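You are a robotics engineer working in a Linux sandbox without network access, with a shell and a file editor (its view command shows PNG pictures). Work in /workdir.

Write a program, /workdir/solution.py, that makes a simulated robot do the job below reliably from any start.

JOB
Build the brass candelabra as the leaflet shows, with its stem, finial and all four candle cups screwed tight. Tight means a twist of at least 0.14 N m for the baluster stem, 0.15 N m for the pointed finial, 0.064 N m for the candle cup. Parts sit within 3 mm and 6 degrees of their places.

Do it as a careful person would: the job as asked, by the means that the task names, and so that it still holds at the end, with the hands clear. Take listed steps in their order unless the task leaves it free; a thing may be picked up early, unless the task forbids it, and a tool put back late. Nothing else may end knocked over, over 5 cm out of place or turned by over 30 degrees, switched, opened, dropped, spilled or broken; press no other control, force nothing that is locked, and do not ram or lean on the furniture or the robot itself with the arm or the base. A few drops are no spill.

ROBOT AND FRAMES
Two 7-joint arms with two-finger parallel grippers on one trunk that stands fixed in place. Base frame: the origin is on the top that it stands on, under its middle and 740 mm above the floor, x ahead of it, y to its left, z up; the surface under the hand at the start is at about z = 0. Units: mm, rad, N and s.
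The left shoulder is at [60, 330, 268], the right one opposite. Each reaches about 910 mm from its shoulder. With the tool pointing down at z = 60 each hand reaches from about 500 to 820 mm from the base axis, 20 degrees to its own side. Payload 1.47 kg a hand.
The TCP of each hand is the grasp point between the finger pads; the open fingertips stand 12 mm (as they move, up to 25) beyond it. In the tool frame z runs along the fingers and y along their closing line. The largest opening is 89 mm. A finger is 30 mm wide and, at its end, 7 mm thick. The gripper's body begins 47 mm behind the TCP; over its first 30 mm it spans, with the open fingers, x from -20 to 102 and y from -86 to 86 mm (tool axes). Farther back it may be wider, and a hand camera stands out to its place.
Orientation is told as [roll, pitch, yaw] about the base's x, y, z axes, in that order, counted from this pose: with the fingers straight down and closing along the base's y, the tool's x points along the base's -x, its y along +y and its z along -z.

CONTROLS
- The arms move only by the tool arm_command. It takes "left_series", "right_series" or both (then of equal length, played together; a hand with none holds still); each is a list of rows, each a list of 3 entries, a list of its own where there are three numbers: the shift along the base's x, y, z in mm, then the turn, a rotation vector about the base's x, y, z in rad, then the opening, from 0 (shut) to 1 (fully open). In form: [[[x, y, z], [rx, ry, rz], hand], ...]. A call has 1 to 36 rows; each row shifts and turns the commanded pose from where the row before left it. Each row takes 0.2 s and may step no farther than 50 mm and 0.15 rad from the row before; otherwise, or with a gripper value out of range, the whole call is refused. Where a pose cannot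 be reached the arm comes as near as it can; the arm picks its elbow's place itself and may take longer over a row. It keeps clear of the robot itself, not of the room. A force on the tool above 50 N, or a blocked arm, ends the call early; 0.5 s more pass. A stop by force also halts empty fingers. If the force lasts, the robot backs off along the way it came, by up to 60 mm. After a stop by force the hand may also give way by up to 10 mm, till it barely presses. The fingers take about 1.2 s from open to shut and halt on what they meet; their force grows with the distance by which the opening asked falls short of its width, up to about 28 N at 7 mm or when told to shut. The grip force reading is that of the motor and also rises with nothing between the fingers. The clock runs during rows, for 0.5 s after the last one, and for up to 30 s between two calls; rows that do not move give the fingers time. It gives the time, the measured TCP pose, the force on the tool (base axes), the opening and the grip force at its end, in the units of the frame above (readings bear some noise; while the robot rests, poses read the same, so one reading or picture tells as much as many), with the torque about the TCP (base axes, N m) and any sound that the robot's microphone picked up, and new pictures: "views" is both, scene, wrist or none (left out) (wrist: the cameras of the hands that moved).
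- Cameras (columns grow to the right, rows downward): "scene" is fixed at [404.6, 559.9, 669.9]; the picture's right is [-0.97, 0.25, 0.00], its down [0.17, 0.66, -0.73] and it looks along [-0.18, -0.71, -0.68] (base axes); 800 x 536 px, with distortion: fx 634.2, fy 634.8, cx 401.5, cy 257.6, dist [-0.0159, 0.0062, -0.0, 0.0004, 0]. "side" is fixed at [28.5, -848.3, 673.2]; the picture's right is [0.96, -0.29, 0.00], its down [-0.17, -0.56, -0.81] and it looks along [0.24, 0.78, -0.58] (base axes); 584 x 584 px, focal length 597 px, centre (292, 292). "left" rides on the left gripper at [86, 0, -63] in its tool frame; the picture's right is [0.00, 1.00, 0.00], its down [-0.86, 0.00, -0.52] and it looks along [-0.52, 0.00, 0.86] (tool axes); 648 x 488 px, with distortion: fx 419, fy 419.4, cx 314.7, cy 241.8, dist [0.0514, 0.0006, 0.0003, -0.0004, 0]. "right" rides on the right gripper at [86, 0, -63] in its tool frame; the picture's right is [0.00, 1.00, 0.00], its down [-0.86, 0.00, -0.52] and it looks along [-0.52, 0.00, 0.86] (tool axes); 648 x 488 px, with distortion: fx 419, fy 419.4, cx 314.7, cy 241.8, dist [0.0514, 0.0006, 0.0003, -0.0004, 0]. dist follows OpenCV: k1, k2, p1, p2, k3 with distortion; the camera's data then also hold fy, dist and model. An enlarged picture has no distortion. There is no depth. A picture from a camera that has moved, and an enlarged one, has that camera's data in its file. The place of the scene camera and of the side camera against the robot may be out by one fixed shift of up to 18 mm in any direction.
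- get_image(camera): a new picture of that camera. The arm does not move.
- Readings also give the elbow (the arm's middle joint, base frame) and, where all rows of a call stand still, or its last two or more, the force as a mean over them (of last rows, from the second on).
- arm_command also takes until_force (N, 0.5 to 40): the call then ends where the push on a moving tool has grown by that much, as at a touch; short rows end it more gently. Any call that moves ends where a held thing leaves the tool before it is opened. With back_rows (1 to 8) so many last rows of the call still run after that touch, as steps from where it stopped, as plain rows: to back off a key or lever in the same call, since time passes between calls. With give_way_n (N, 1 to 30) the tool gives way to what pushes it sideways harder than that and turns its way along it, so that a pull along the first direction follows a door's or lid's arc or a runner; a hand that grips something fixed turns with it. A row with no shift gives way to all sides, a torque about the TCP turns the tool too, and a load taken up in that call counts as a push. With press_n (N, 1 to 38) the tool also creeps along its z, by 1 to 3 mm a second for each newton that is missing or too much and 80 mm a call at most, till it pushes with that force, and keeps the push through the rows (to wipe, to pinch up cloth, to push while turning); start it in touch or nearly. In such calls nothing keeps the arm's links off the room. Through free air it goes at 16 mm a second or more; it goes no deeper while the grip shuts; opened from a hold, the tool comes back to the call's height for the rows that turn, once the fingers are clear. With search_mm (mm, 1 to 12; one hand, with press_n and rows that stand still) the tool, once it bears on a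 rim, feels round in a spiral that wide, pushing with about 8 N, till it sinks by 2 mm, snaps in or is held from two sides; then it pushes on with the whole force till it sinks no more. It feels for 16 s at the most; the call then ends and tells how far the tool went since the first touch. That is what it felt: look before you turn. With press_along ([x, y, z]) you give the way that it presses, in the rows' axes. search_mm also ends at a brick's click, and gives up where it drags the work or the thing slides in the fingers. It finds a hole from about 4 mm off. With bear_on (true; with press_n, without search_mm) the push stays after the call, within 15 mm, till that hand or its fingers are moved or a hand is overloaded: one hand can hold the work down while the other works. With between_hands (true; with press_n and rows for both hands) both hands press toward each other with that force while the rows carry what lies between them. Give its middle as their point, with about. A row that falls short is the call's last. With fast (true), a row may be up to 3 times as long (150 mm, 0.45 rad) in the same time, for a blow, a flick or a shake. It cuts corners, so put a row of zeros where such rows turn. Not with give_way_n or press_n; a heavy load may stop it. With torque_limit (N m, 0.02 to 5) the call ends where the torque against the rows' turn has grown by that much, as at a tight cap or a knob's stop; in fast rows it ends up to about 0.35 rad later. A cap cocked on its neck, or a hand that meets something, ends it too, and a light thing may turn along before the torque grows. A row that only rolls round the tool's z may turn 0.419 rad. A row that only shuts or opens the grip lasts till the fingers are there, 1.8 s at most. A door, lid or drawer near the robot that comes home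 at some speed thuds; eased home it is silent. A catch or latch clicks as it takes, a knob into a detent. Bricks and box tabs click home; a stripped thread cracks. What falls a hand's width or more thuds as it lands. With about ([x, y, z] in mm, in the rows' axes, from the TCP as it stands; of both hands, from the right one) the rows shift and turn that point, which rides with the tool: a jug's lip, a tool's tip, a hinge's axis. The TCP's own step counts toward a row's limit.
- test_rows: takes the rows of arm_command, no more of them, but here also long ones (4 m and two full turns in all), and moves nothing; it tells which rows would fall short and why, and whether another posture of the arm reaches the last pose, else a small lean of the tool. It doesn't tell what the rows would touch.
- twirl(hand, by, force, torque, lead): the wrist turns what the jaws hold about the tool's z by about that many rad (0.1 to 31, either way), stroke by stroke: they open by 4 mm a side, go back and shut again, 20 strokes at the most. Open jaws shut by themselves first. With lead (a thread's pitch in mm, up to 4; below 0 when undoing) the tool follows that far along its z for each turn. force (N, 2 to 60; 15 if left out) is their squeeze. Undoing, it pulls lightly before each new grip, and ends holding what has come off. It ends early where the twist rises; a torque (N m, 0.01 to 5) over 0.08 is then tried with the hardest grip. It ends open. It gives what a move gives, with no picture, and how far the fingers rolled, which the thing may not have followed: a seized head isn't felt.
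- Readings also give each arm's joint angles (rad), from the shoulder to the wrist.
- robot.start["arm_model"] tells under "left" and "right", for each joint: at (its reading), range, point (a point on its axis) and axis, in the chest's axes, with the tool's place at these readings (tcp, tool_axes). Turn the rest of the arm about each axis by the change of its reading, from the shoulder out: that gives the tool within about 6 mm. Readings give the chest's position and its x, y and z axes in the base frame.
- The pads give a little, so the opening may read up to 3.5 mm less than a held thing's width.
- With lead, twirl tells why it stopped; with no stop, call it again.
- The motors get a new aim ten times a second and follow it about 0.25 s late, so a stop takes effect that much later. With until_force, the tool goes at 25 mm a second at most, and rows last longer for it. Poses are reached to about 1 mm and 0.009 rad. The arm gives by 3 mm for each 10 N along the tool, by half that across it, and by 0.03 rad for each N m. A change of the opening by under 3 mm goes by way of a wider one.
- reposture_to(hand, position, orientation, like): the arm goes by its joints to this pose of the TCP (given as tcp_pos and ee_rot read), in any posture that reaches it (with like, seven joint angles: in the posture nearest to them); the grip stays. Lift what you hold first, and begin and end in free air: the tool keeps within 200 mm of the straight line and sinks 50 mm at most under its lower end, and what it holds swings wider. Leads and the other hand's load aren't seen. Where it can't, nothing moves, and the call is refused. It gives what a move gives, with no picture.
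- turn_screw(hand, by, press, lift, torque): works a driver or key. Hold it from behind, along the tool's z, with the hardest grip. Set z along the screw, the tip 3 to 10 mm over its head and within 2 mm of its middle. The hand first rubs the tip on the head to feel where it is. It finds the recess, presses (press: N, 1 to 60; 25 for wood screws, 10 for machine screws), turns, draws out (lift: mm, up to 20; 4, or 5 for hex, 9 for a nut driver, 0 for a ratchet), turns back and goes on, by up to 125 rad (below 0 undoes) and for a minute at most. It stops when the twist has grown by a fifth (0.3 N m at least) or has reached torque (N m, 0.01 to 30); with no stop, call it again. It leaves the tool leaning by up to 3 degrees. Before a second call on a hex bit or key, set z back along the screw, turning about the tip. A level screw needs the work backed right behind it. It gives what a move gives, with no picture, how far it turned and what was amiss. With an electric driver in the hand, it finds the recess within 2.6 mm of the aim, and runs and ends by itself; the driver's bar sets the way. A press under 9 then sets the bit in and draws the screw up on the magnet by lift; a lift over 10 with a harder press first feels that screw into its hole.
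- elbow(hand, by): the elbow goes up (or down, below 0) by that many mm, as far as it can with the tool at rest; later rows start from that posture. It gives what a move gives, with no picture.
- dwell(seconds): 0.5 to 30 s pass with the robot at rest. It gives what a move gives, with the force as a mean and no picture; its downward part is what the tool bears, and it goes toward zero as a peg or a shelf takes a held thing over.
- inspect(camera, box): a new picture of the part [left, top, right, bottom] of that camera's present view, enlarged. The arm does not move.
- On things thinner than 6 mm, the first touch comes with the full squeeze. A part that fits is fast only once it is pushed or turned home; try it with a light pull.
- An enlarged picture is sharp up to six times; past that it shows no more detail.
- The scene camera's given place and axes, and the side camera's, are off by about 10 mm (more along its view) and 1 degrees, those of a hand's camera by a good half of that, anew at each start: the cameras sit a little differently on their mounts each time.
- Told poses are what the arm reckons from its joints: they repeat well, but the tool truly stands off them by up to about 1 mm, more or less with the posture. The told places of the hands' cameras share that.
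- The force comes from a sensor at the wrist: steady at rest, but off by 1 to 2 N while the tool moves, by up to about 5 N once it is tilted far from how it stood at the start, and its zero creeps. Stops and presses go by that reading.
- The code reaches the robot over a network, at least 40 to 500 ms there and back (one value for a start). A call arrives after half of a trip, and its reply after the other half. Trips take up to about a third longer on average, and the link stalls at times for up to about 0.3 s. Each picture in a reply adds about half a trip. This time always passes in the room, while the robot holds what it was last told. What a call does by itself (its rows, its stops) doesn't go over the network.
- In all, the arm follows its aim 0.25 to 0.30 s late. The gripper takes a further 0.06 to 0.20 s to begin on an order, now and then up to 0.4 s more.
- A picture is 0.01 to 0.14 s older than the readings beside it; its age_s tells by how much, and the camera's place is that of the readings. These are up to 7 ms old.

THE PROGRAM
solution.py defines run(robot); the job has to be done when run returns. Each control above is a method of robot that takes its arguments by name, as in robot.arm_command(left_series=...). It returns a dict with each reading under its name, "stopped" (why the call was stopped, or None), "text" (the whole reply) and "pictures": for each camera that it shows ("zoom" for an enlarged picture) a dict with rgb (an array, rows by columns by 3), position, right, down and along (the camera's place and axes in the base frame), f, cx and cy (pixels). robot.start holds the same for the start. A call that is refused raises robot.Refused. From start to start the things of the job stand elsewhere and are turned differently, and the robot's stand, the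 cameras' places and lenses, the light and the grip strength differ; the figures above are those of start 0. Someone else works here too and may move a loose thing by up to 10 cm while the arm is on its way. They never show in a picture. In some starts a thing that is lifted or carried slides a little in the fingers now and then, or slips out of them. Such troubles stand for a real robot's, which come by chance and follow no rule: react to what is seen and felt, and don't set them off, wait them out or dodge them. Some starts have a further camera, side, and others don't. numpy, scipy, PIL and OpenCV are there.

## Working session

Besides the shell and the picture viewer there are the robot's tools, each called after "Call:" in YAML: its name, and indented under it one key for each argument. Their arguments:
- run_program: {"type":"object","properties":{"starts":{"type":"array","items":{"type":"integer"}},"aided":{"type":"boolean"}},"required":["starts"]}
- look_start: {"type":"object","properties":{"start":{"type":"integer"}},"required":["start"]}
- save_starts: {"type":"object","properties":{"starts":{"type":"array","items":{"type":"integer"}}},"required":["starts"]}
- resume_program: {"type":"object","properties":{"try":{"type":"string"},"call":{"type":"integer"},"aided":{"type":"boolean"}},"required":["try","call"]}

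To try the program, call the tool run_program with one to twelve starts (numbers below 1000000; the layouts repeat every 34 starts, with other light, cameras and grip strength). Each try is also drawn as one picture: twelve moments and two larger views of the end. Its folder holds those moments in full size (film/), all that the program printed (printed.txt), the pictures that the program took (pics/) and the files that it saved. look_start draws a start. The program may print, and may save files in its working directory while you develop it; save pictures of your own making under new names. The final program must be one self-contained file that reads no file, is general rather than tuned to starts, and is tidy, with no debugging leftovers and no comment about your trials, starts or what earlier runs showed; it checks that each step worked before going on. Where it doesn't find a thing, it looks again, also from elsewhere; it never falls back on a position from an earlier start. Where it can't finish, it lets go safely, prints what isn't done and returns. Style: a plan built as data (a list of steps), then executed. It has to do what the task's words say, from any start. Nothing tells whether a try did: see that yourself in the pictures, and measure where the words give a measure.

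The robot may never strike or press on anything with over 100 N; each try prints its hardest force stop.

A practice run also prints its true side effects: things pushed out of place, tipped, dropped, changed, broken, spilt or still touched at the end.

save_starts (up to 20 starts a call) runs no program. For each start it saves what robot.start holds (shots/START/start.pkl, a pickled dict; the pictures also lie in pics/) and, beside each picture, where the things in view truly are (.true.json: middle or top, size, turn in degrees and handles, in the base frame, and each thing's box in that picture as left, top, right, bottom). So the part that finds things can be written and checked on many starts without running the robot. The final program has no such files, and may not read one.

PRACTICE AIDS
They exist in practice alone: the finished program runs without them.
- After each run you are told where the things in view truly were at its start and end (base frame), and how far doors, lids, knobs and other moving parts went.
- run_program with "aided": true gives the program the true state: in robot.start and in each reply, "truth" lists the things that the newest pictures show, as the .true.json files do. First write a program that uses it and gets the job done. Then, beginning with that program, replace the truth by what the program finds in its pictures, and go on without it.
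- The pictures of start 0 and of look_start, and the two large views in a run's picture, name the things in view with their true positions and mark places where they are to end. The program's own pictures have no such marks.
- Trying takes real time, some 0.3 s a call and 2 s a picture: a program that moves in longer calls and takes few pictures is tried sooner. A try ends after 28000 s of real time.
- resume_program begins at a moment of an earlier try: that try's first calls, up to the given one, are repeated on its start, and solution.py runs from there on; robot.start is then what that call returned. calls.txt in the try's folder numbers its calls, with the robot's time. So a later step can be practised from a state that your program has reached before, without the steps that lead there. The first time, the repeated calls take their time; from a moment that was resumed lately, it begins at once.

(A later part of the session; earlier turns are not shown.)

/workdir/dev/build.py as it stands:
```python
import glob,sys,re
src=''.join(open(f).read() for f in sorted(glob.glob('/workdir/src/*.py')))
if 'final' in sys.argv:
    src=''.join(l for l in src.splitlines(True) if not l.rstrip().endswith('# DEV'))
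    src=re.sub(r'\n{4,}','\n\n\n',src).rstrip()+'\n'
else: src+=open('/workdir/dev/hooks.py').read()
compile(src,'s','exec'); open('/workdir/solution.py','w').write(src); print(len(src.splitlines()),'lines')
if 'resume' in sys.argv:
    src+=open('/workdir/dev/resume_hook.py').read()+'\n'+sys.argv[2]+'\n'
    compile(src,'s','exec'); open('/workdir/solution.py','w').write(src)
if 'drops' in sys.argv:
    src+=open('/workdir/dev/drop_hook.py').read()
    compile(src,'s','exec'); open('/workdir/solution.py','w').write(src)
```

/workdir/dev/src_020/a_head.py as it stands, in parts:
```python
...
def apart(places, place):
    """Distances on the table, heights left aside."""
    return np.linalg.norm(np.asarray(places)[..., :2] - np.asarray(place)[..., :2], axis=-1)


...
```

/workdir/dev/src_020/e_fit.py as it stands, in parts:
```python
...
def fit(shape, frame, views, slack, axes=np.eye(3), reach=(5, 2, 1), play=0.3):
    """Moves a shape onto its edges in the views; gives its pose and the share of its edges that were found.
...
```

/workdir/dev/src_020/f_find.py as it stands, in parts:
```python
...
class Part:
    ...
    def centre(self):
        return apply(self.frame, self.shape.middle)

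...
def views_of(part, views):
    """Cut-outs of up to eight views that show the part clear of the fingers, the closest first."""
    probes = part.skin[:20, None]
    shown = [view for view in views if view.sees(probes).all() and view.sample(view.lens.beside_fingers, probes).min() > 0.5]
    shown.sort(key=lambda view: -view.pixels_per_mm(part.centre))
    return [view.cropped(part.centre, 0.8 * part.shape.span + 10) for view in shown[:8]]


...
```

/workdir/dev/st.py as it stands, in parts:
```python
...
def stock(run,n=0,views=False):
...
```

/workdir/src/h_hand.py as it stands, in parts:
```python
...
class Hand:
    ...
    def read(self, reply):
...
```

Call:
run_program:
  starts: [273,276,279,280,281,289,293,295,300,305,291,302]
  aided: true

```text
start 273: the program ran to its end; ended at 2388 s after 1422 calls; force stops 0; side effects: none; picture: runs/022_start273/film.png
truly, at the start (base frame, mm): candelabra foot middle [320.0, -49.0, 24.0], turned -102.0 degrees; arm hub middle [410.0, -222.0, 9.0], turned 92.0 degrees; scroll arm middle [77.0, 125.0, 8.0], turned 81.0 degrees; drip pan middle [246.0, -234.0, 21.0], turned -95.0 degrees; scroll arm middle [307.0, 289.0, 28.0], turned -152.0 degrees; drip pan middle [239.0, -313.0, 21.0], turned -95.0 degrees; scroll arm middle [503.0, 206.0, 28.0], turned 102.0 degrees; drip pan middle [326.0, -241.0, 21.0], turned -95.0 degrees; scroll arm middle [457.0, 70.0, 28.0], turned -157.0 degrees; drip pan middle [319.0, -321.0, 21.0], turned -95.0 degrees; baluster stem middle [344.0, -159.0, 68.0], turned 117.0 degrees; pointed finial middle [444.0, -375.0, 34.0], turned 106.0 degrees; candle cup middle [175.0, -153.0, 21.0], turned -57.0 degrees; candle cup middle [142.0, -54.0,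 21.0], turned 97.0 degrees; candle cup middle [533.0, -336.0, 21.0], turned 30.0 degrees; candle cup middle [52.0, -104.0, 21.0], turned -134.0 degrees
truly, at the end (base frame, mm): candelabra foot middle [319.0, -49.0, 24.0], turned -106.0 degrees; arm hub middle [319.0, -49.0, 148.0], turned -64.0 degrees; scroll arm middle [294.0, 2.0, 167.0], turned 116.0 degrees; drip pan middle [279.0, 32.0, 189.0], turned 52.0 degrees; scroll arm middle [344.0, -101.0, 167.0], turned -64.0 degrees; drip pan middle [360.0, -131.0, 189.0], turned -48.0 degrees; scroll arm middle [371.0, -24.0, 167.0], turned 26.0 degrees; drip pan middle [403.0, -9.0, 189.0], turned 57.0 degrees; scroll arm middle [267.0, -75.0, 167.0], turned -154.0 degrees; drip pan middle [237.0, -89.0, 189.0], turned -168.0 degrees; baluster stem middle [319.0, -49.0, 102.0], turned 99.0 degrees; pointed finial middle [319.0, -49.0, 191.0], turned -23.0 degrees; candle cup middle [236.0, -90.0, 206.0], turned 157.0 degrees; candle cup middle [278.0, 33.0, 206.0], turned -166.0 degrees; candle cup middle [402.0, -10.0, 206.0], turned 137.0 degrees; candle cup middle [360.0, -132.0, 206.0], turned 74.0 degrees
mount('arm', 3): the arm has slipped out of the fingers
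mount('arm', 3): 'yaw'
mount('pan', 1): the pan has slipped out of the fingers
mount('cup', 4): the cup has slipped out of the fingers
The candelabra is built.

start 276: the program ran to its end; ended at 3927 s after 2252 calls; force stops 0; side effects: none; picture: runs/022_start276/film.png
truly, at the start (base frame, mm): candelabra foot middle [388.0, 2.0, 24.0], turned -10.0 degrees; arm hub middle [222.0, 11.0, 9.0], turned -20.0 degrees; scroll arm middle [173.0, 215.0, 12.0], turned 86.0 degrees; drip pan middle [270.0, -125.0, 21.0], turned -97.0 degrees; scroll arm middle [390.0, 158.0, 28.0], turned -5.0 degrees; drip pan middle [261.0, -204.0, 21.0], turned -97.0 degrees; scroll arm middle [237.0, 296.0, 34.0], turned -50.0 degrees; drip pan middle [350.0, -134.0, 21.0], turned -97.0 degrees; scroll arm middle [490.0, 72.0, 28.0], turned 100.0 degrees; drip pan middle [340.0, -213.0, 21.0], turned -97.0 degrees; baluster stem middle [520.0, 285.0, 68.0], turned 57.0 degrees; pointed finial middle [433.0, 246.0, 34.0], turned -141.0 degrees; candle cup middle [513.0, -316.0, 21.0], turned -58.0 degrees; candle cup middle [254.0, -276.0, 21.0], turned 117.0 degrees; candle cup middle [425.0, -195.0, 21.0], turned -140.0 degrees; candle cup middle [366.0, -280.0, 21.0], turned -21.0 degrees
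truly, at the end (base frame, mm): candelabra foot middle [330.0, 15.0, 24.0], turned 129.0 degrees; arm hub middle [330.0, 16.0, 148.0], turned -55.0 degrees; scroll arm middle [297.0, 62.0, 167.0], turned 125.0 degrees; drip pan middle [256.0, -37.0, 189.0], turned 5.0 degrees; scroll arm middle [377.0, 49.0, 167.0], turned 35.0 degrees; drip pan middle [277.0, 90.0, 189.0], turned -145.0 degrees; scroll arm middle [284.0, -17.0, 167.0], turned -145.0 degrees; drip pan middle [383.0, -60.0, 189.0], turned -84.0 degrees; scroll arm middle [364.0, -31.0, 167.0], turned -55.0 degrees; drip pan middle [383.0, -79.0, 5.0], turned -141.0 degrees; baluster stem middle [330.0, 15.0, 102.0], turned 166.0 degrees; pointed finial middle [330.0, 15.0, 191.0], turned 122.0 degrees; candle cup middle [513.0, -316.0, 21.0], turned -58.0 degrees; candle cup middle [254.0, -276.0, 21.0], turned 117.0 degrees; candle cup middle [425.0, -195.0, 21.0], turned -140.0 degrees; candle cup middle [366.0, -280.0, 21.0], turned -21.0 degrees
mount('arm', 4): the arm has slipped out of the fingers
mount('pan', 3): the pan has slipped out of the fingers
mount('pan', 3): the candelabra had to be turned for the pan
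mount('pan', 4): the candelabra had to be turned for the pan
mount('pan', 4): the candelabra had to be turned for the pan
mount('pan', 4): the candelabra had to be turned for the pan
mount('pan', 4): the candelabra had to be turned for the pan
mount('pan', 4): the candelabra had to be turned for the pan
mount('pan', 4): the candelabra had to be turned for the pan
mount('pan', 4): the candelabra had to be turned for the pan
mount('pan', 4): the candelabra had to be turned for the pan
mount('pan', 4): the candelabra had to be turned for the pan
mount('pan', 4): the candelabra had to be turned for the pan
mount('pan', 4): the candelabra had to be turned for the pan
mount('pan', 4): the candelabra had to be turned for the pan
mount('pan', 4): the candelabra had to be turned for the pan
mount('pan', 4): the candelabra had to be turned for the pan
Not done: ('mount', 'pan', 4) ('mount', 'cup', 1) ('mount', 'cup', 2) ('mount', 'cup', 3) ('mount', 'cup', 4)

start 279: the program ran to its end; ended at 4490 s after 2383 calls; force stops 0; side effects: none; picture: runs/022_start279/film.png
truly, at the start (base frame, mm): candelabra foot middle [145.0, 68.0, 24.0], turned -90.0 degrees; arm hub middle [353.0, -68.0, 9.0], turned -20.0 degrees; scroll arm middle [391.0, -3.0, 28.0], turned 33.0 degrees; drip pan middle [210.0, -251.0, 21.0], turned -90.0 degrees; scroll arm middle [119.0, -53.0, 28.0], turned 168.0 degrees; drip pan middle [210.0, -331.0, 21.0], turned -90.0 degrees; scroll arm middle [188.0, 241.0, 36.0], turned 117.0 degrees; drip pan middle [290.0, -252.0, 21.0], turned -90.0 degrees; scroll arm middle [336.0, -85.0, 18.0], turned 100.0 degrees; drip pan middle [290.0, -332.0, 21.0], turned -90.0 degrees; baluster stem middle [230.0, -64.0, 68.0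], turned 72.0 degrees; pointed finial middle [145.0, -279.0, 34.0], turned -174.0 degrees; candle cup middle [249.0, -169.0, 21.0], turned 16.0 degrees; candle cup middle [407.0, -218.0, 21.0], turned 170.0 degrees; candle cup middle [76.0, -115.0, 21.0], turned -32.0 degrees; candle cup middle [422.0, -159.0, 21.0], turned 44.0 degrees
truly, at the end (base frame, mm): candelabra foot middle [254.0, 76.0, 24.0], turned 52.0 degrees; arm hub middle [253.0, 76.0, 148.0], turned -157.0 degrees; scroll arm middle [306.0, 98.0, 167.0], turned 23.0 degrees; drip pan middle [218.0, 161.0, 189.0], turned 84.0 degrees; scroll arm middle [201.0, 54.0, 167.0], turned -157.0 degrees; drip pan middle [289.0, -9.0, 189.0], turned 53.0 degrees; scroll arm middle [275.0, 23.0, 167.0], turned -67.0 degrees; drip pan middle [339.0, 112.0, 189.0], turned 173.0 degrees; scroll arm middle [231.0, 129.0, 167.0], turned 113.0 degrees; drip pan middle [311.0, 146.0, 5.0], turned -119.0 degrees; baluster stem middle [254.0, 76.0, 102.0], turned 124.0 degrees; pointed finial middle [254.0, 76.0, 191.0], turned -75.0 degrees; candle cup middle [249.0, -169.0, 21.0], turned 16.0 degrees; candle cup middle [407.0, -218.0, 21.0], turned 170.0 degrees; candle cup middle [76.0, -115.0, 21.0], turned -32.0 degrees; candle cup middle [422.0, -159.0, 21.0], turned 44.0 degrees
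mount('arm', 4): the arm has slipped out of the fingers
mount('pan', 3): the pan has slipped out of the fingers
mount('pan', 3): the candelabra had to be turned for the pan
mount('pan', 4): the candelabra had to be turned for the pan
mount('pan', 4): the candelabra had to be turned for the pan
mount('pan', 4): the candelabra had to be turned for the pan
mount('pan', 4): the candelabra had to be turned for the pan
mount('pan', 4): the candelabra had to be turned for the pan
mount('pan', 4): the candelabra had to be turned for the pan
mount('pan', 4): the candelabra had to be turned for the pan
mount('pan', 4): the candelabra had to be turned for the pan
mount('pan', 4): the candelabra had to be turned for the pan
mount('pan', 4): the candelabra had to be turned for the pan
mount('pan', 4): the candelabra had to be turned for the pan
mount('pan', 4): the candelabra had to be turned for the pan
mount('pan', 4): the candelabra had to be turned for the pan
mount('pan', 4): the candelabra had to be turned for the pan
Not done: ('mount', 'pan', 4) ('mount', 'cup', 1) ('mount', 'cup', 2) ('mount', 'cup', 3) ('mount', 'cup', 4)

start 280: the program ran to its end; ended at 5422 s after 3338 calls; force stops 0; side effects: none; picture: runs/022_start280/film.png
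truly, at the start (base frame, mm): candelabra foot middle [317.0, 139.0, 24.0], turned -87.0 degrees; arm hub middle [466.0, 160.0, 9.0], turned -33.0 degrees; scroll arm middle [211.0, 368.0, 8.0], turned 84.0 degrees; drip pan middle [270.0, -72.0, 21.0], turned -86.0 degrees; scroll arm middle [471.0, 397.0, 28.0], turned -74.0 degrees; drip pan middle [277.0, -152.0, 21.0], turned -86.0 degrees; scroll arm middle [134.0, 244.0, 28.0], turned 40.0 degrees; drip pan middle [350.0, -66.0, 21.0], turned -86.0 degrees; scroll arm middle [199.0, 141.0, 28.0], turned -146.0 degrees; drip pan middle [356.0, -146.0, 21.0], turned -86.0 degrees; baluster stem middle [325.0, 12.0, 68.0], turned 76.0 degrees; pointed finial middle [421.0, -169.0, 34.0], turned 13.0 degrees; candle cup middle [427.0, 83.0, 21.0], turned -55.0 degrees; candle cup middle [208.0, -78.0, 21.0], turned 107.0 degrees; candle cup middle [474.0, -93.0, 21.0], turned 119.0 degrees; candle cup middle [523.0, -165.0, 21.0], turned 179.0 degrees
truly, at the end (base frame, mm): candelabra foot middle [321.0, 209.0, 24.0], turned -89.0 degrees; arm hub middle [320.0, 210.0, 148.0], turned 119.0 degrees; scroll arm middle [270.0, 182.0, 167.0], turned -151.0 degrees; drip pan middle [328.0, 346.0, 28.0], turned -37.0 degrees; scroll arm middle [370.0, 237.0, 167.0], turned 29.0 degrees; drip pan middle [276.0, 289.0, 189.0], turned -32.0 degrees; scroll arm middle [293.0, 260.0, 167.0], turned 118.0 degrees; drip pan middle [363.0, 129.0, 189.0], turned 59.0 degrees; scroll arm middle [347.0, 159.0, 167.0], turned -61.0 degrees; drip pan middle [240.0, 166.0, 189.0], turned 13.0 degrees; baluster stem middle [321.0, 209.0, 102.0], turned -33.0 degrees; pointed finial middle [321.0, 209.0, 191.0], turned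 169.0 degrees; candle cup middle [239.0, 165.0, 206.0], turned -57.0 degrees; candle cup middle [364.0, 128.0, 206.0], turned -8.0 degrees; candle cup middle [276.0, 291.0, 206.0], turned 111.0 degrees; candle cup middle [316.0, 283.0, 14.0], turned -94.0 degrees
mount('arm', 2): the arm is no longer where it was
mount('arm', 2): the hand met something on its way to the arm
mount('arm', 4): the hand met something on its way to the arm
mount('arm', 4): the hand met something on its way to the arm
mount('arm', 4): the hand met something on its way to the arm
mount('arm', 4): the hand met something on its way to the arm
mount('arm', 4): the hand met something on its way to the arm
mount('arm', 4): the arm has slipped out of the fingers
mount('pan', 1): the pan has slipped out of the fingers
mount('cup', 3): the fingers did not shut on the cup
mount('cup', 3): the cup has slipped out of the fingers
mount('cup', 3): there is no way to take the cup there
mount('cup', 3): the pan is not where it was
mount('cup', 3): the pan is not where it was
mount('cup', 3): the pan is not where it was
mount('cup', 3): the pan is not where it was
mount('cup', 3): the pan is not where it was
mount('cup', 3): the pan is not where it was
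mount('cup', 4): there is no way to take the cup there
mount('cup', 4): there is no way to take the cup there
mount('cup', 4): there is no way to take the cup there
mount('cup', 4): there is no way to take the cup there
mount('cup', 4): there is no way to take the cup there
mount('cup', 4): there is no way to take the cup there
mount('cup', 4): there is no way to take the cup there
mount('cup', 4): there is no way to take the cup there
mount('cup', 4): there is no way to take the cup there
mount('cup', 4): there is no way to take the cup there
mount('cup', 4): there is no way to take the cup there
mount('cup', 4): there is no way to take the cup there
mount('cup', 4): there is no way to take the cup there
mount('cup', 4): there is no way to take the cup there
Not done: ('mount', 'cup', 4)

start 281: the program ran to its end; ended at 3156 s after 1773 calls; force stops 0; side effects: none; picture: runs/022_start281/film.png
truly, at the start (base frame, mm): candelabra foot middle [141.0, 32.0, 24.0], turned -89.0 degrees; arm hub middle [419.0, 120.0, 9.0], turned 10.0 degrees; scroll arm middle [105.0, 218.0, 28.0], turned -85.0 degrees; drip pan middle [207.0, -201.0, 21.0], turned -91.0 degrees; scroll arm middle [358.0, 340.0, 28.0], turned 167.0 degrees; drip pan middle [206.0, -281.0, 21.0], turned -91.0 degrees; scroll arm middle [278.0, -86.0, 28.0], turned -178.0 degrees; drip pan middle [287.0, -202.0, 21.0], turned -91.0 degrees; scroll arm middle [168.0, 211.0, 8.0], turned 82.0 degrees; drip pan middle [286.0, -282.0, 21.0], turned -91.0 degrees; baluster stem middle [287.0, 120.0, 68.0], turned -160.0 degrees; pointed finial middle [120.0, -109.0, 34.0], turned 160.0 degrees; candle cup middle [260.0, 31.0, 21.0], turned -165.0 degrees; candle cup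 middle [396.0, -225.0, 21.0], turned -22.0 degrees; candle cup middle [280.0, -142.0, 21.0], turned -34.0 degrees; candle cup middle [210.0, 140.0, 21.0], turned -12.0 degrees
truly, at the end (base frame, mm): candelabra foot middle [345.0, 41.0, 24.0], turned -89.0 degrees; arm hub middle [345.0, 41.0, 148.0], turned 0.0 degrees; scroll arm middle [402.0, 41.0, 167.0], turned 0.0 degrees; drip pan middle [253.0, 41.0, 189.0], turned -29.0 degrees; scroll arm middle [345.0, -16.0, 167.0], turned -90.0 degrees; drip pan middle [346.0, -52.0, 189.0], turned 120.0 degrees; scroll arm middle [344.0, 98.0, 167.0], turned 90.0 degrees; drip pan middle [344.0, 132.0, 189.0], turned -45.0 degrees; scroll arm middle [287.0, 41.0, 167.0], turned -180.0 degrees; drip pan middle [436.0, 41.0, 189.0], turned 28.0 degrees; baluster stem middle [345.0, 41.0, 102.0], turned -11.0 degrees; pointed finial middle [345.0, 41.0, 191.0], turned 80.0 degrees; candle cup middle [437.0, 41.0, 206.0], turned 48.0 degrees; candle cup middle [344.0, 133.0, 206.0], turned 59.0 degrees; candle cup middle [252.0, 41.0, 206.0], turned -177.0 degrees; candle cup middle [346.0, -51.0, 206.0], turned 29.0 degrees
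clear_site(): the fingers did not shut on the cup
clear_site(): the cup is no longer where it was
mount('arm', 1): the arm has slipped out of the fingers
mount('arm', 2): the arm has slipped out of the fingers
mount('arm', 3): the arm is no longer where it was
mount('arm', 3): the arm has slipped out of the fingers
mount('pan', 3): the pan has slipped out of the fingers
mount('cup', 3): the cup has slipped out of the fingers
The candelabra is built.

start 289: the program ran to its end; ended at 4327 s after 2616 calls; force stops 0; side effects: none; picture: runs/022_start289/film.png
truly, at the start (base frame, mm): candelabra foot middle [322.0, 46.0, 24.0], turned -100.0 degrees; arm hub middle [373.0, -81.0, 9.0], turned 128.0 degrees; scroll arm middle [347.0, -75.0, 17.0], turned 74.0 degrees; drip pan middle [240.0, -170.0, 21.0], turned -90.0 degrees; scroll arm middle [141.0, 21.0, 28.0], turned 6.0 degrees; drip pan middle [240.0, -250.0, 21.0], turned -90.0 degrees; scroll arm middle [352.0, 323.0, 28.0], turned 174.0 degrees; drip pan middle [320.0, -170.0, 21.0], turned -90.0 degrees; scroll arm middle [223.0, 17.0, 28.0], turned -88.0 degrees; drip pan middle [320.0, -250.0, 21.0], turned -90.0 degrees; baluster stem middle [239.0, 153.0, 68.0], turned -71.0 degrees; pointed finial middle [466.0, 148.0, 34.0], turned -18.0 degrees; candle cup middle [451.0, -250.0, 21.0], turned -168.0 degrees; candle cup middle [135.0, -245.0, 21.0], turned 3.0 degrees; candle cup middle [452.0, -326.0, 21.0], turned -72.0 degrees; candle cup middle [168.0, -101.0, 21.0], turned 18.0 degrees
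truly, at the end (base frame, mm): candelabra foot middle [352.0, 65.0, 24.0], turned -35.0 degrees; arm hub middle [352.0, 65.0, 148.0], turned -143.0 degrees; scroll arm middle [317.0, 111.0, 167.0], turned 127.0 degrees; drip pan middle [426.0, 121.0, 189.0], turned 63.0 degrees; scroll arm middle [306.0, 31.0, 167.0], turned -143.0 degrees; drip pan middle [335.0, 161.0, 5.0], turned -55.0 degrees; scroll arm middle [387.0, 20.0, 167.0], turned -53.0 degrees; drip pan middle [409.0, -8.0, 189.0], turned -8.0 degrees; scroll arm middle [398.0, 100.0, 167.0], turned 37.0 degrees; drip pan middle [297.0, 139.0, 189.0], turned 112.0 degrees; baluster stem middle [352.0, 65.0, 102.0], turned -111.0 degrees; pointed finial middle [352.0, 65.0, 191.0], turned 26.0 degrees; candle cup middle [296.0, 139.0, 206.0], turned -111.0 degrees; candle cup middle [408.0, -8.0, 206.0], turned -80.0 degrees; candle cup middle [246.0, 123.0, 21.0], turned 41.0 degrees; candle cup middle [426.0, 121.0, 206.0], turned 109.0 degrees
mount('arm', 4): the arm has slipped out of the fingers
mount('pan', 4): the pan has slipped out of the fingers
mount('cup', 1): the fingers did not shut on the cup
mount('cup', 2): the cup has slipped out of the fingers
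mount('cup', 4): the cup has slipped out of the fingers
mount('cup', 4): the candelabra had to be turned for the cup
mount('cup', 4): the candelabra had to be turned for the cup
mount('cup', 4): the candelabra had to be turned for the cup
mount('cup', 4): the candelabra had to be turned for the cup
mount('cup', 4): the candelabra had to be turned for the cup
mount('cup', 4): the candelabra had to be turned for the cup
mount('cup', 4): the candelabra had to be turned for the cup
mount('cup', 4): the candelabra had to be turned for the cup
mount('cup', 4): the candelabra had to be turned for the cup
mount('cup', 4): the candelabra had to be turned for the cup
mount('cup', 4): the candelabra had to be turned for the cup
mount('cup', 4): the candelabra had to be turned for the cup
mount('cup', 4): the candelabra had to be turned for the cup
Not done: ('mount', 'cup', 4)

start 293: the program ran to its end; ended at 2747 s after 1600 calls; force stops 5, the hardest at 72 N; side effects: none; picture: runs/022_start293/film.png
truly, at the start (base frame, mm): candelabra foot middle [341.0, -56.0, 24.0], turned -11.0 degrees; arm hub middle [390.0, 119.0, 9.0], turned 43.0 degrees; scroll arm middle [472.0, 313.0, 12.0], turned -47.0 degrees; drip pan middle [214.0, -192.0, 21.0], turned -88.0 degrees; scroll arm middle [166.0, 65.0, 28.0], turned -111.0 degrees; drip pan middle [216.0, -272.0, 21.0], turned -88.0 degrees; scroll arm middle [129.0, 207.0, 28.0], turned -10.0 degrees; drip pan middle [294.0, -190.0, 21.0], turned -88.0 degrees; scroll arm middle [307.0, 126.0, 28.0], turned 36.0 degrees; drip pan middle [296.0, -269.0, 21.0], turned -88.0 degrees; baluster stem middle [309.0, 65.0, 68.0], turned 0.0 degrees; pointed finial middle [375.0, -277.0, 34.0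], turned -32.0 degrees; candle cup middle [444.0, -263.0, 21.0], turned -19.0 degrees; candle cup middle [150.0, -186.0, 21.0], turned -174.0 degrees; candle cup middle [445.0, -85.0, 21.0], turned -97.0 degrees; candle cup middle [445.0, 23.0, 21.0], turned -43.0 degrees
truly, at the end (base frame, mm): candelabra foot middle [285.0, -19.0, 24.0], turned 0.0 degrees; arm hub middle [285.0, -19.0, 148.0], turned 117.0 degrees; scroll arm middle [311.0, -70.0, 167.0], turned -63.0 degrees; drip pan middle [367.0, 22.0, 189.0], turned -63.0 degrees; scroll arm middle [259.0, 32.0, 167.0], turned 117.0 degrees; drip pan middle [243.0, 63.0, 189.0], turned 101.0 degrees; scroll arm middle [234.0, -46.0, 167.0], turned -153.0 degrees; drip pan middle [326.0, -102.0, 189.0], turned 131.0 degrees; scroll arm middle [336.0, 7.0, 167.0], turned 27.0 degrees; drip pan middle [203.0, -61.0, 189.0], turned -93.0 degrees; baluster stem middle [285.0, -19.0, 102.0], turned 29.0 degrees; pointed finial middle [285.0, -19.0, 191.0], turned 4.0 degrees; candle cup middle [243.0, 63.0, 206.0], turned 35.0 degrees; candle cup middle [327.0, -101.0, 206.0], turned -19.0 degrees; candle cup middle [367.0, 23.0, 206.0], turned 56.0 degrees; candle cup middle [203.0, -62.0, 206.0], turned -121.0 degrees
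mount('hub', 1): the fingers did not shut on the hub
mount('hub', 1): the hub is no longer where it was
mount('arm', 3): the arm is no longer where it was
mount('arm', 4): the arm has slipped out of the fingers
mount('pan', 1): the pan has slipped out of the fingers
mount('cup', 4): the cup has slipped out of the fingers
The candelabra is built.

start 295: the program ran to its end; ended at 5241 s after 2692 calls; force stops 0; side effects: none; picture: runs/022_start295/film.png
truly, at the start (base frame, mm): candelabra foot middle [294.0, -30.0, 24.0], turned -106.0 degrees; arm hub middle [437.0, 21.0, 9.0], turned 48.0 degrees; scroll arm middle [311.0, 155.0, 28.0], turned -2.0 degrees; drip pan middle [284.0, -156.0, 21.0], turned -126.0 degrees; scroll arm middle [164.0, 254.0, 8.0], turned 174.0 degrees; drip pan middle [237.0, -221.0, 21.0], turned -126.0 degrees; scroll arm middle [371.0, 276.0, 36.0], turned -141.0 degrees; drip pan middle [349.0, -203.0, 21.0], turned -126.0 degrees; scroll arm middle [170.0, 137.0, 28.0], turned 167.0 degrees; drip pan middle [301.0, -268.0, 21.0], turned -126.0 degrees; baluster stem middle [467.0, -104.0, 68.0], turned -128.0 degrees; pointed finial middle [190.0, 49.0, 34.0], turned 131.0 degrees; candle cup middle [268.0, 102.0, 21.0], turned 113.0 degrees; candle cup middle [447.0, -201.0, 21.0], turned 44.0 degrees; candle cup middle [121.0, -77.0, 21.0], turned 129.0 degrees; candle cup middle [463.0, -311.0, 21.0], turned -109.0 degrees
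truly, at the end (base frame, mm): candelabra foot middle [295.0, -29.0, 24.0], turned -107.0 degrees; arm hub middle [296.0, -29.0, 148.0], turned 105.0 degrees; scroll arm middle [240.0, -43.0, 167.0], turned -165.0 degrees; drip pan middle [252.0, 7.0, 12.0], turned -171.0 degrees; scroll arm middle [310.0, -85.0, 167.0], turned -75.0 degrees; drip pan middle [384.0, -6.0, 189.0], turned -165.0 degrees; scroll arm middle [281.0, 26.0, 167.0], turned 105.0 degrees; drip pan middle [207.0, -51.0, 189.0], turned -136.0 degrees; scroll arm middle [351.0, -15.0, 167.0], turned 15.0 degrees; drip pan middle [319.0, -118.0, 189.0], turned -120.0 degrees; baluster stem middle [295.0, -29.0, 102.0], turned -130.0 degrees; pointed finial middle [295.0, -29.0, 191.0], turned 167.0 degrees; candle cup middle [206.0, -52.0, 206.0], turned -120.0 degrees; candle cup middle [319.0, -118.0, 206.0], turned -40.0 degrees; candle cup middle [385.0, -6.0, 206.0], turned -30.0 degrees; candle cup middle [400.0, 161.0, 21.0], turned 100.0 degrees
mount('arm', 3): the arm has slipped out of the fingers
mount('pan', 4): the pan has slipped out of the fingers
mount('cup', 4): the cup has slipped out of the fingers
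mount('cup', 4): the pan is not where it was
mount('cup', 4): the pan is not where it was
mount('cup', 4): the pan is not where it was
mount('cup', 4): the pan is not where it was
mount('cup', 4): the pan is not where it was
mount('cup', 4): the pan is not where it was
mount('cup', 4): the pan is not where it was
mount('cup', 4): the pan is not where it was
mount('cup', 4): the pan is not where it was
mount('cup', 4): the pan is not where it was
mount('cup', 4): the pan is not where it was
mount('cup', 4): the pan is not where it was
mount('cup', 4): the pan is not where it was
Not done: ('mount', 'cup', 4)

start 300: the program ran to its end; ended at 4803 s after 2657 calls; force stops 0; side effects: none; picture: runs/022_start300/film.png
truly, at the start (base frame, mm): candelabra foot middle [308.0, 198.0, 24.0], turned -78.0 degrees; arm hub middle [433.0, 257.0, 9.0], turned -146.0 degrees; scroll arm middle [146.0, 473.0, 28.0], turned 23.0 degrees; drip pan middle [242.0, 49.0, 21.0], turned -88.0 degrees; scroll arm middle [334.0, 345.0, 28.0], turned -93.0 degrees; drip pan middle [245.0, -31.0, 21.0], turned -88.0 degrees; scroll arm middle [164.0, 207.0, 28.0], turned -152.0 degrees; drip pan middle [322.0, 51.0, 21.0], turned -88.0 degrees; scroll arm middle [305.0, 518.0, 28.0], turned 21.0 degrees; drip pan middle [325.0, -28.0, 21.0], turned -88.0 degrees; baluster stem middle [137.0, 112.0, 68.0], turned -77.0 degrees; pointed finial middle [490.0, 431.0, 34.0], turned -51.0 degrees; candle cup middle [488.0, 61.0, 21.0], turned -117.0 degrees; candle cup middle [401.0, 48.0, 21.0], turned 160.0 degrees; candle cup middle [531.0, -62.0, 21.0], turned 109.0 degrees; candle cup middle [430.0, -106.0, 21.0], turned -24.0 degrees
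truly, at the end (base frame, mm): candelabra foot middle [308.0, 199.0, 24.0], turned -83.0 degrees; arm hub middle [309.0, 200.0, 148.0], turned -169.0 degrees; scroll arm middle [298.0, 256.0, 167.0], turned 101.0 degrees; drip pan middle [326.0, 109.0, 189.0], turned 41.0 degrees; scroll arm middle [320.0, 143.0, 167.0], turned -79.0 degrees; drip pan middle [292.0, 290.0, 189.0], turned -127.0 degrees; scroll arm middle [365.0, 211.0, 167.0], turned 11.0 degrees; drip pan middle [219.0, 182.0, 189.0], turned 41.0 degrees; scroll arm middle [252.0, 189.0, 167.0], turned -169.0 degrees; drip pan middle [400.0, 157.0, 5.0], turned -1.0 degrees; baluster stem middle [308.0, 199.0, 102.0], turned 84.0 degrees; pointed finial middle [308.0, 199.0, 191.0], turned -100.0 degrees; candle cup middle [218.0, 182.0, 206.0], turned -84.0 degrees; candle cup middle [327.0, 109.0, 206.0], turned -11.0 degrees; candle cup middle [531.0, -62.0, 21.0], turned 109.0 degrees; candle cup middle [420.0, 0.0, 21.0], turned 18.0 degrees
clear_site(): the pan has slipped out of the fingers
mount('arm', 4): the arm has slipped out of the fingers
mount('pan', 3): the pan has slipped out of the fingers
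mount('cup', 2): the cup does not get tight
mount('cup', 3): the cup has slipped out of the fingers
mount('cup', 3): the cup has slipped out of the fingers
mount('cup', 3): the pan is not where it was
mount('cup', 3): the pan is not where it was
mount('cup', 3): the pan is not where it was
mount('cup', 3): the pan is not where it was
mount('cup', 3): the pan is not where it was
mount('cup', 3): the pan is not where it was
mount('cup', 3): the pan is not where it was
mount('cup', 3): the pan is not where it was
mount('cup', 3): the pan is not where it was
mount('cup', 3): the pan is not where it was
mount('cup', 3): the pan is not where it was
mount('cup', 3): the pan is not where it was
Not done: ('mount', 'cup', 3) ('mount', 'cup', 4)

start 305: the program ran to its end; ended at 4179 s after 2498 calls; force stops 0; side effects: none; picture: runs/022_start305/film.png
truly, at the start (base frame, mm): candelabra foot middle [188.0, -68.0, 24.0], turned -66.0 degrees; arm hub middle [461.0, -224.0, 9.0], turned 139.0 degrees; scroll arm middle [171.0, 146.0, 28.0], turned 102.0 degrees; drip pan middle [148.0, -257.0, 21.0], turned -69.0 degrees; scroll arm middle [319.0, 77.0, 28.0], turned -153.0 degrees; drip pan middle [177.0, -332.0, 21.0], turned -69.0 degrees; scroll arm middle [356.0, 258.0, 12.0], turned 114.0 degrees; drip pan middle [223.0, -229.0, 21.0], turned -69.0 degrees; scroll arm middle [468.0, 178.0, 28.0], turned 84.0 degrees; drip pan middle [251.0, -304.0, 21.0], turned -69.0 degrees; baluster stem middle [438.0, 317.0, 68.0], turned -12.0 degrees; pointed finial middle [406.0, -85.0, 34.0], turned 133.0 degrees; candle cup middle [334.0, -80.0, 21.0], turned 89.0 degrees; candle cup middle [509.0, -347.0, 21.0], turned 127.0 degrees;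 candle cup middle [357.0, -321.0, 21.0], turned 51.0 degrees; candle cup middle [384.0, -180.0, 21.0], turned -57.0 degrees
truly, at the end (base frame, mm): candelabra foot middle [249.0, -68.0, 24.0], turned -70.0 degrees; arm hub middle [249.0, -67.0, 148.0], turned -156.0 degrees; scroll arm middle [302.0, -44.0, 167.0], turned 24.0 degrees; drip pan middle [288.0, -150.0, 189.0], turned -47.0 degrees; scroll arm middle [226.0, -15.0, 167.0], turned 114.0 degrees; drip pan middle [166.0, -106.0, 189.0], turned 174.0 degrees; scroll arm middle [273.0, -119.0, 167.0], turned -66.0 degrees; drip pan middle [211.0, 17.0, 189.0], turned -97.0 degrees; scroll arm middle [197.0, -91.0, 167.0], turned -156.0 degrees; drip pan middle [334.0, -29.0, 189.0], turned -174.0 degrees; baluster stem middle [249.0, -68.0, 102.0], turned 101.0 degrees; pointed finial middle [249.0, -68.0, 191.0], turned 31.0 degrees; candle cup middle [287.0, -151.0, 206.0], turned 167.0 degrees; candle cup middle [212.0, 17.0, 206.0], turned -39.0 degrees; candle cup middle [334.0, -29.0, 206.0], turned -28.0 degrees; candle cup middle [165.0, -105.0, 206.0], turned -68.0 degrees
mount('arm', 2): the arm has slipped out of the fingers
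mount('arm', 4): the arm has slipped out of the fingers
mount('pan', 1): the pan has slipped out of the fingers
mount('cup', 1): the cup has slipped out of the fingers
mount('cup', 3): the fingers did not shut on the cup
mount('cup', 4): the cup is no longer where it was
mount('cup', 4): there is no way to take the cup there
mount('cup', 4): there is no way to take the cup there
mount('cup', 4): there is no way to take the cup there
mount('cup', 4): there is no way to take the cup there
mount('cup', 4): there is no way to take the cup there
mount('cup', 4): there is no way to take the cup there
mount('cup', 4): there is no way to take the cup there
mount('cup', 4): the fingers did not shut on the cup
mount('cup', 4): the hand met something on its way to the cup
mount('cup', 4): the cup is no longer where it was
The candelabra is built.

start 291: the program ran to its end; ended at 4941 s after 2969 calls; force stops 0; side effects: none; picture: runs/022_start291/film.png
truly, at the start (base frame, mm): candelabra foot middle [300.0, -28.0, 24.0], turned -128.0 degrees; arm hub middle [129.0, -37.0, 9.0], turned -22.0 degrees; scroll arm middle [144.0, 138.0, 28.0], turned 39.0 degrees; drip pan middle [255.0, -163.0, 21.0], turned -93.0 degrees; scroll arm middle [491.0, 189.0, 28.0], turned -130.0 degrees; drip pan middle [251.0, -243.0, 21.0], turned -93.0 degrees; scroll arm middle [326.0, 155.0, 28.0], turned 17.0 degrees; drip pan middle [335.0, -167.0, 21.0], turned -93.0 degrees; scroll arm middle [469.0, 11.0, 28.0], turned 140.0 degrees; drip pan middle [331.0, -247.0, 21.0], turned -93.0 degrees; baluster stem middle [134.0, 64.0, 68.0], turned 103.0 degrees; pointed finial middle [427.0, -133.0, 34.0], turned 154.0 degrees; candle cup middle [459.0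, -250.0, 21.0], turned -59.0 degrees; candle cup middle [67.0, -148.0, 21.0], turned 112.0 degrees; candle cup middle [307.0, 93.0, 21.0], turned 59.0 degrees; candle cup middle [459.0, -188.0, 21.0], turned -26.0 degrees
truly, at the end (base frame, mm): candelabra foot middle [295.0, -8.0, 24.0], turned -132.0 degrees; arm hub middle [295.0, -9.0, 148.0], turned 18.0 degrees; scroll arm middle [350.0, 9.0, 167.0], turned 18.0 degrees; drip pan middle [324.0, -96.0, 189.0], turned -12.0 degrees; scroll arm middle [313.0, -63.0, 167.0], turned -72.0 degrees; drip pan middle [383.0, 20.0, 189.0], turned 94.0 degrees; scroll arm middle [278.0, 46.0, 167.0], turned 108.0 degrees; drip pan middle [266.0, 79.0, 189.0], turned -87.0 degrees; scroll arm middle [241.0, -27.0, 167.0], turned -162.0 degrees; drip pan middle [187.0, -30.0, 5.0], turned 33.0 degrees; baluster stem middle [295.0, -8.0, 102.0], turned -106.0 degrees; pointed finial middle [295.0, -8.0, 191.0], turned -148.0 degrees; candle cup middle [421.0, -200.0, 21.0], turned -59.0 degrees; candle cup middle [383.0, 21.0, 206.0], turned -47.0 degrees; candle cup middle [402.0, -301.0, 21.0], turned 128.0 degrees; candle cup middle [324.0, -96.0, 206.0], turned -95.0 degrees
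mount('arm', 4): the arm has slipped out of the fingers
mount('pan', 2): the pan has slipped out of the fingers
mount('pan', 2): the fingers did not shut on the pan
mount('pan', 4): the pan is no longer where it was
mount('pan', 4): the fingers did not shut on the pan
mount('pan', 4): the pan is no longer where it was
mount('pan', 4): the pan is no longer where it was
mount('pan', 4): the fingers did not shut on the pan
mount('pan', 4): the pan is no longer where it was
mount('pan', 4): the pan lies the other way up
mount('pan', 4): the pan has slipped out of the fingers
mount('cup', 3): the cup has slipped out of the fingers
mount('cup', 3): the pan is not where it was
mount('cup', 3): the pan is not where it was
mount('cup', 3): the pan is not where it was
mount('cup', 3): the pan is not where it was
mount('cup', 3): the pan is not where it was
mount('cup', 3): the pan is not where it was
mount('cup', 3): the pan is not where it was
mount('cup', 3): the pan is not where it was
mount('cup', 3): the pan is not where it was
mount('cup', 3): the pan is not where it was
mount('cup', 3): the pan is not where it was
mount('cup', 3): the pan is not where it was
mount('cup', 3): the pan is not where it was
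Not done: ('mount', 'cup', 3) ('mount', 'cup', 4)

start 302: the program ran to its end; ended at 2182 s after 1342 calls; force stops 0; side effects: none; picture: runs/022_start302/film.png
truly, at the start (base frame, mm): candelabra foot middle [320.0, 87.0, 24.0], turned -90.0 degrees; arm hub middle [429.0, 111.0, 9.0], turned -104.0 degrees; scroll arm middle [372.0, 439.0, 28.0], turned -41.0 degrees; drip pan middle [255.0, -99.0, 21.0], turned -95.0 degrees; scroll arm middle [400.0, 338.0, 30.0], turned -14.0 degrees; drip pan middle [248.0, -179.0, 21.0], turned -95.0 degrees; scroll arm middle [245.0, 212.0, 28.0], turned -4.0 degrees; drip pan middle [334.0, -106.0, 21.0], turned -95.0 degrees; scroll arm middle [171.0, 136.0, 28.0], turned 151.0 degrees; drip pan middle [328.0, -185.0, 21.0], turned -95.0 degrees; baluster stem middle [388.0, 185.0, 68.0], turned 22.0 degrees; pointed finial middle [421.0, 280.0, 34.0], turned 129.0 degrees; candle cup middle [453.0, -106.0, 21.0], turned 107.0 degrees; candle cup middle [257.0, -19.0, 21.0], turned 138.0 degrees; candle cup middle [435.0, -4.0, 21.0], turned 112.0 degrees; candle cup middle [319.0, -26.0, 21.0], turned -174.0 degrees
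truly, at the end (base frame, mm): candelabra foot middle [320.0, 87.0, 24.0], turned -93.0 degrees; arm hub middle [321.0, 87.0, 148.0], turned 42.0 degrees; scroll arm middle [278.0, 49.0, 167.0], turned -138.0 degrees; drip pan middle [382.0, 17.0, 189.0], turned -3.0 degrees; scroll arm middle [359.0, 44.0, 167.0], turned -48.0 degrees; drip pan middle [260.0, 155.0, 189.0], turned 131.0 degrees; scroll arm middle [282.0, 130.0, 167.0], turned 132.0 degrees; drip pan middle [389.0, 149.0, 189.0], turned -78.0 degrees; scroll arm middle [363.0, 125.0, 167.0], turned 42.0 degrees; drip pan middle [252.0, 25.0, 189.0], turned 132.0 degrees; baluster stem middle [320.0, 87.0, 102.0], turned -101.0 degrees; pointed finial middle [320.0, 87.0, 191.0], turned 73.0 degrees; candle cup middle [389.0, 148.0, 206.0], turned -161.0 degrees; candle cup middle [252.0, 25.0, 206.0], turned -108.0 degrees; candle cup middle [259.0, 156.0, 206.0], turned -7.0 degrees; candle cup middle [382.0, 18.0, 206.0], turned 49.0 degrees
mount('arm', 3): the hand met something on its way to the arm
mount('arm', 3): the arm has slipped out of the fingers
mount('pan', 1): the pan has slipped out of the fingers
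mount('cup', 2): the cup has slipped out of the fingers
The candelabra is built.
```

```bash
cd /workdir && python3 dev/build.py final >/dev/null; sed -n '/^def views_of/,$p' src/f_find.py; cat > dev/pans.py <<'E'
import sys,glob
args=sys.argv[1:]; sys.argv=sys.argv[:1]
exec(open('/workdir/dev/st.py').read())
for spec in args:
    run='022_start'+spec; N=len(glob.glob(f'/workdir/runs/{run}/stock*.pkl'))
    for n in sorted({N-1,N-3} if N>8 else {N-1,N-2}):
        P,g,V=stock(run,n,True); out=[]
        for p in P:
            if p.mounted and p.kind=='pan':
                cup=any(q.mounted and q.kind=='cup' and apart(q.centre,p.centre)<12 for q in P)
                vs=views_of(p,V); f,s=fit(p.shape,p.frame,vs,(3,3,1,0.1,0.1,10),play=0.6)
                out.append(f"{p.centre[:2].round().astype(int).tolist()}{'c' if cup else ''} {s:.2f}/{len(vs)}")
        print(spec,n,*out,[(p.kind,p.centre.round().astype(int).tolist(),int(np.degrees(p.tilt)),round(p.support,2)) for p in P if not p.mounted and apart(p.centre,P[0].centre)<190],flush=True)
E
(timeout 200 python3 dev/pans.py 280 289 295 276 273 281 > /tmp/p1.txt 2>&1 & timeout 200 python3 dev/pans.py 300 291 279 293 302 305 > /tmp/p2.txt 2>&1; wait); cat /tmp/p1.txt /tmp/p2.txt | cut -c1-220; grep -a "passed its limit" runs/022_start293/log.txt | sed 's/ q \[[^]]*\]//; s/right joints allow[^]]*\]//; s/left joints allow[^]]*\]//' | cut -c1-190
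```

```text
def views_of(part, views):
    """Cut-outs of up to eight views that show the part clear of the fingers, the closest first."""
    probes = part.skin[:20, None]
    shown = [view for view in views if view.sees(probes).all() and view.sample(view.lens.beside_fingers, probes).min() > 0.5]
    shown.sort(key=lambda view: -view.pixels_per_mm(part.centre))
    return [view.cropped(part.centre, 0.8 * part.shape.span + 10) for view in shown[:8]]


def best_fit(kind, frame, views, slack, **options):
    """Fits a part to the views, trying several turns where its holes or scallops make that matter."""
    repeat, tries = {"hub": (np.pi / 2, 5), "pan": (np.pi / 6, 2)}.get(kind, (0, 1))
    starts = [frame @ pose(rotation=turn(Z * repeat * k / tries)) for k in range(tries)]
    frame, support = max((fit(SHAPES[kind], start, views, slack, **options) for start in starts), key=lambda fitted: fitted[1])
    return Part(kind, shifted(frame, max(0, -apply(frame, SHAPES[kind].points)[:, 2].min()) * Z), support)


def find_parts(views, wanted, known=(), least=0.4):
    """Looks in the views for so many parts of each kind, apart from the known ones; the plainest are taken first."""
    volume, found = BrassVolume(views), []
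    for part in known:
        volume.erase(part.shape, part.frame)
    for (upright, needed), kind in itertools.product(((True, 0.55), (False, 0.6), (False, 0.55), (True, least), (False, least)), wanted):
        missing = wanted[kind] - sum(part.kind == kind for part in found)
        if not missing or (upright and kind == "arm"):
            continue
        rated = []
        for score, frame in volume.candidates(kind, upright, missing + 3):
            slack = (2, 2, 1, 0.1, 0.1, 10) if upright else (2, 2, 3, 5, 5, 5)
            part = best_fit(kind, frame, views_of(Part(kind, frame), views), slack, reach=(4, 2), play=0.6)
            rated.append((score * part.support / USUAL_RATING[kind], part))
        for rating, part in sorted(rated, key=lambda entry: -entry[0]):
            if DEBUG is not None:  # DEV
                DEBUG.append((rating, part))  # DEV
            if missing and rating > needed and not any(part.overlaps(other) for other in [*known, *found]):
                found.append(part)
                volume.erase(part.shape, part.frame)
                missing -= 1
    return found
280 12 [241, 166]c 0.25/8 [364, 129]c 0.25/8 [277, 290]c 0.24/7 [403, 253] 0.05/6 []
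280 14 [241, 166]c 0.26/8 [364, 130]c 0.26/8 [277, 290]c 0.24/6 [403, 254] 0.04/4 []
289 14 [261, 44]c 0.30/4 [331, 153]c 0.26/3 [441, 83]c 0.28/6 [371, -25] 0.06/2 [('cup', [246, 123, 21], 179, 0.37)]
289 16 [274, 114]c 0.25/6 [401, 142]c 0.28/4 [428, 14]c 0.28/3 [303, -12] 0.04/3 [('cup', [246, 123, 21], 179, 0.32)]
295 13 [319, -118]c 0.25/5 [385, -6]c 0.22/4 [208, -51]c 0.29/4 [274, 59] 0.06/5 []
295 15 [319, -118]c 0.26/4 [385, -5]c 0.22/4 [208, -51]c 0.30/4 [274, 59] 0.06/5 []
276 14 [377, 99] 0.31/5 [412, -25] 0.27/4 [290, -62] 0.31/5 [('pan', [383, -79, 6], 178, 0.27)]
276 16 [418, -10] 0.31/3 [303, -69] 0.32/5 [244, 44] 0.34/4 [('pan', [383, -79, 5], 179, 0.28)]
273 2 [('pan', [199, -66, 5], 0, 0.25), ('cup', [175, -153, 21], 0, 0.28), ('cup', [143, -55, 21], 0, 0.22)]
273 3 [238, -90]c 0.29/8 [362, -130]c 0.25/8 [401, -8] 0.39/8 [280, 33]c 0.29/8 [('cup', [389, -47, 21], 0, 0.26)]
281 6 [344, 131] 0.33/5 [253, 41] 0.39/4 [('pan', [373, -84, 5], 0, 0.31)]
281 7 [344, 130]c 0.27/5 [254, 40]c 0.31/4 [437, 39] 0.32/3 [345, -52] 0.30/3 [('cup', [438, 141, 14], 87, 0.31)]
300 14 [399, 218] 0.06/5 [328, 109]c 0.25/4 [220, 181]c 0.33/4 [291, 289] 0.23/2 []
300 16 [399, 217] 0.05/4 [327, 109]c 0.25/5 [220, 181]c 0.32/4 [292, 289] 0.23/3 []
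291 18 [325, -95]c 0.27/4 [382, 21]c 0.22/3 [209, -39] 0.04/4 [267, 79] 0.35/6 []
291 20 [325, -95]c 0.25/5 [382, 20]c 0.23/3 [209, -39] 0.05/4 [268, 79] 0.36/6 []
279 14 [186, 136] 0.47/4 [192, 7] 0.39/3 [316, 141] 0.36/5 [('pan', [311, 146, 6], 177, 0.28)]
279 16 [297, 156] 0.36/3 [173, 118] 0.49/4 [334, 32] 0.25/1 [('pan', [311, 146, 6], 177, 0.32)]
293 4 [('pan', [214, -192, 20], 0, 0.23), ('pan', [265, -157, 6], 0, 0.2), ('cup', [445, -85, 21], 0, 0.35), ('cup', [445, 22, 21], 0, 0.3)]
293 5 [244, 62] 0.39/5 [203, -60]c 0.29/4 [367, 22]c 0.18/2 [326, -100]c 0.27/5 []
302 2 [('pan', [264, -24, 5], 0, 0.28)]
302 3 [259, 155] 0.36/5 [389, 149]c 0.29/3 [380, 18] 0.26/4 [251, 26] 0.35/5 [('cup', [223, -47, 14], 88, 0.31)]
305 6 [166, -106] 0.31/8 [211, 16]c 0.32/8 [334, -30]c 0.30/8 [288, -150]c 0.26/8 []
305 8 [166, -107] 0.31/6 [211, 16]c 0.30/8 [334, -29]c 0.26/8 [288, -150]c 0.26/8 []
[2543s c1479 r4476]   . l [669.4, 294.6, 348.0] [ 0.08 -0.01 -1.73] F [-18.9, 2.0, 5.9] T [-0.27, -1.79, 0.02] g 88.8 stops so far: 1, the hardest at 72 N stopped (left hand): the force on t
[2550s c1482 r4484]   . l [673.4, 270.5, 340.8] [ 0.1   0.01 -1.79] F [-13.6, 1.3, 5.2] T [-0.15, -1.43, 0.01] g 82.3 stops so far: 2, the hardest at 72 N stopped (left hand): the force on t
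[2553s c1483 r4489]   . l [673.8, 276.7, 329.8] [ 0.12 -0.04 -2.31] F [-0.7, -0.2, -1.1] T [0.04, -0.07, 0.02] g 82.0 stops so far: 3, the hardest at 72 N stopped (left hand): the force on t
[2558s c1486 r4497]   . l [661.6, 307.0, 370.3] [0.13 0.39 1.7 ] F [-10.8, -0.1, 0.6] T [0.07, -0.71, 0.34] g 80.9 stops so far: 4, the hardest at 72 N stopped (left hand): the force on the 
[2561s c1487 r4501]   . l [663.7, 283.6, 364.8] [0.25 0.27 2.48] F [-0.2, 0.4, -0.7] T [-0.06, 0.01, 0.02] g 82.0 stops so far: 5, the hardest at 72 N stopped (left hand): the force on the t
```

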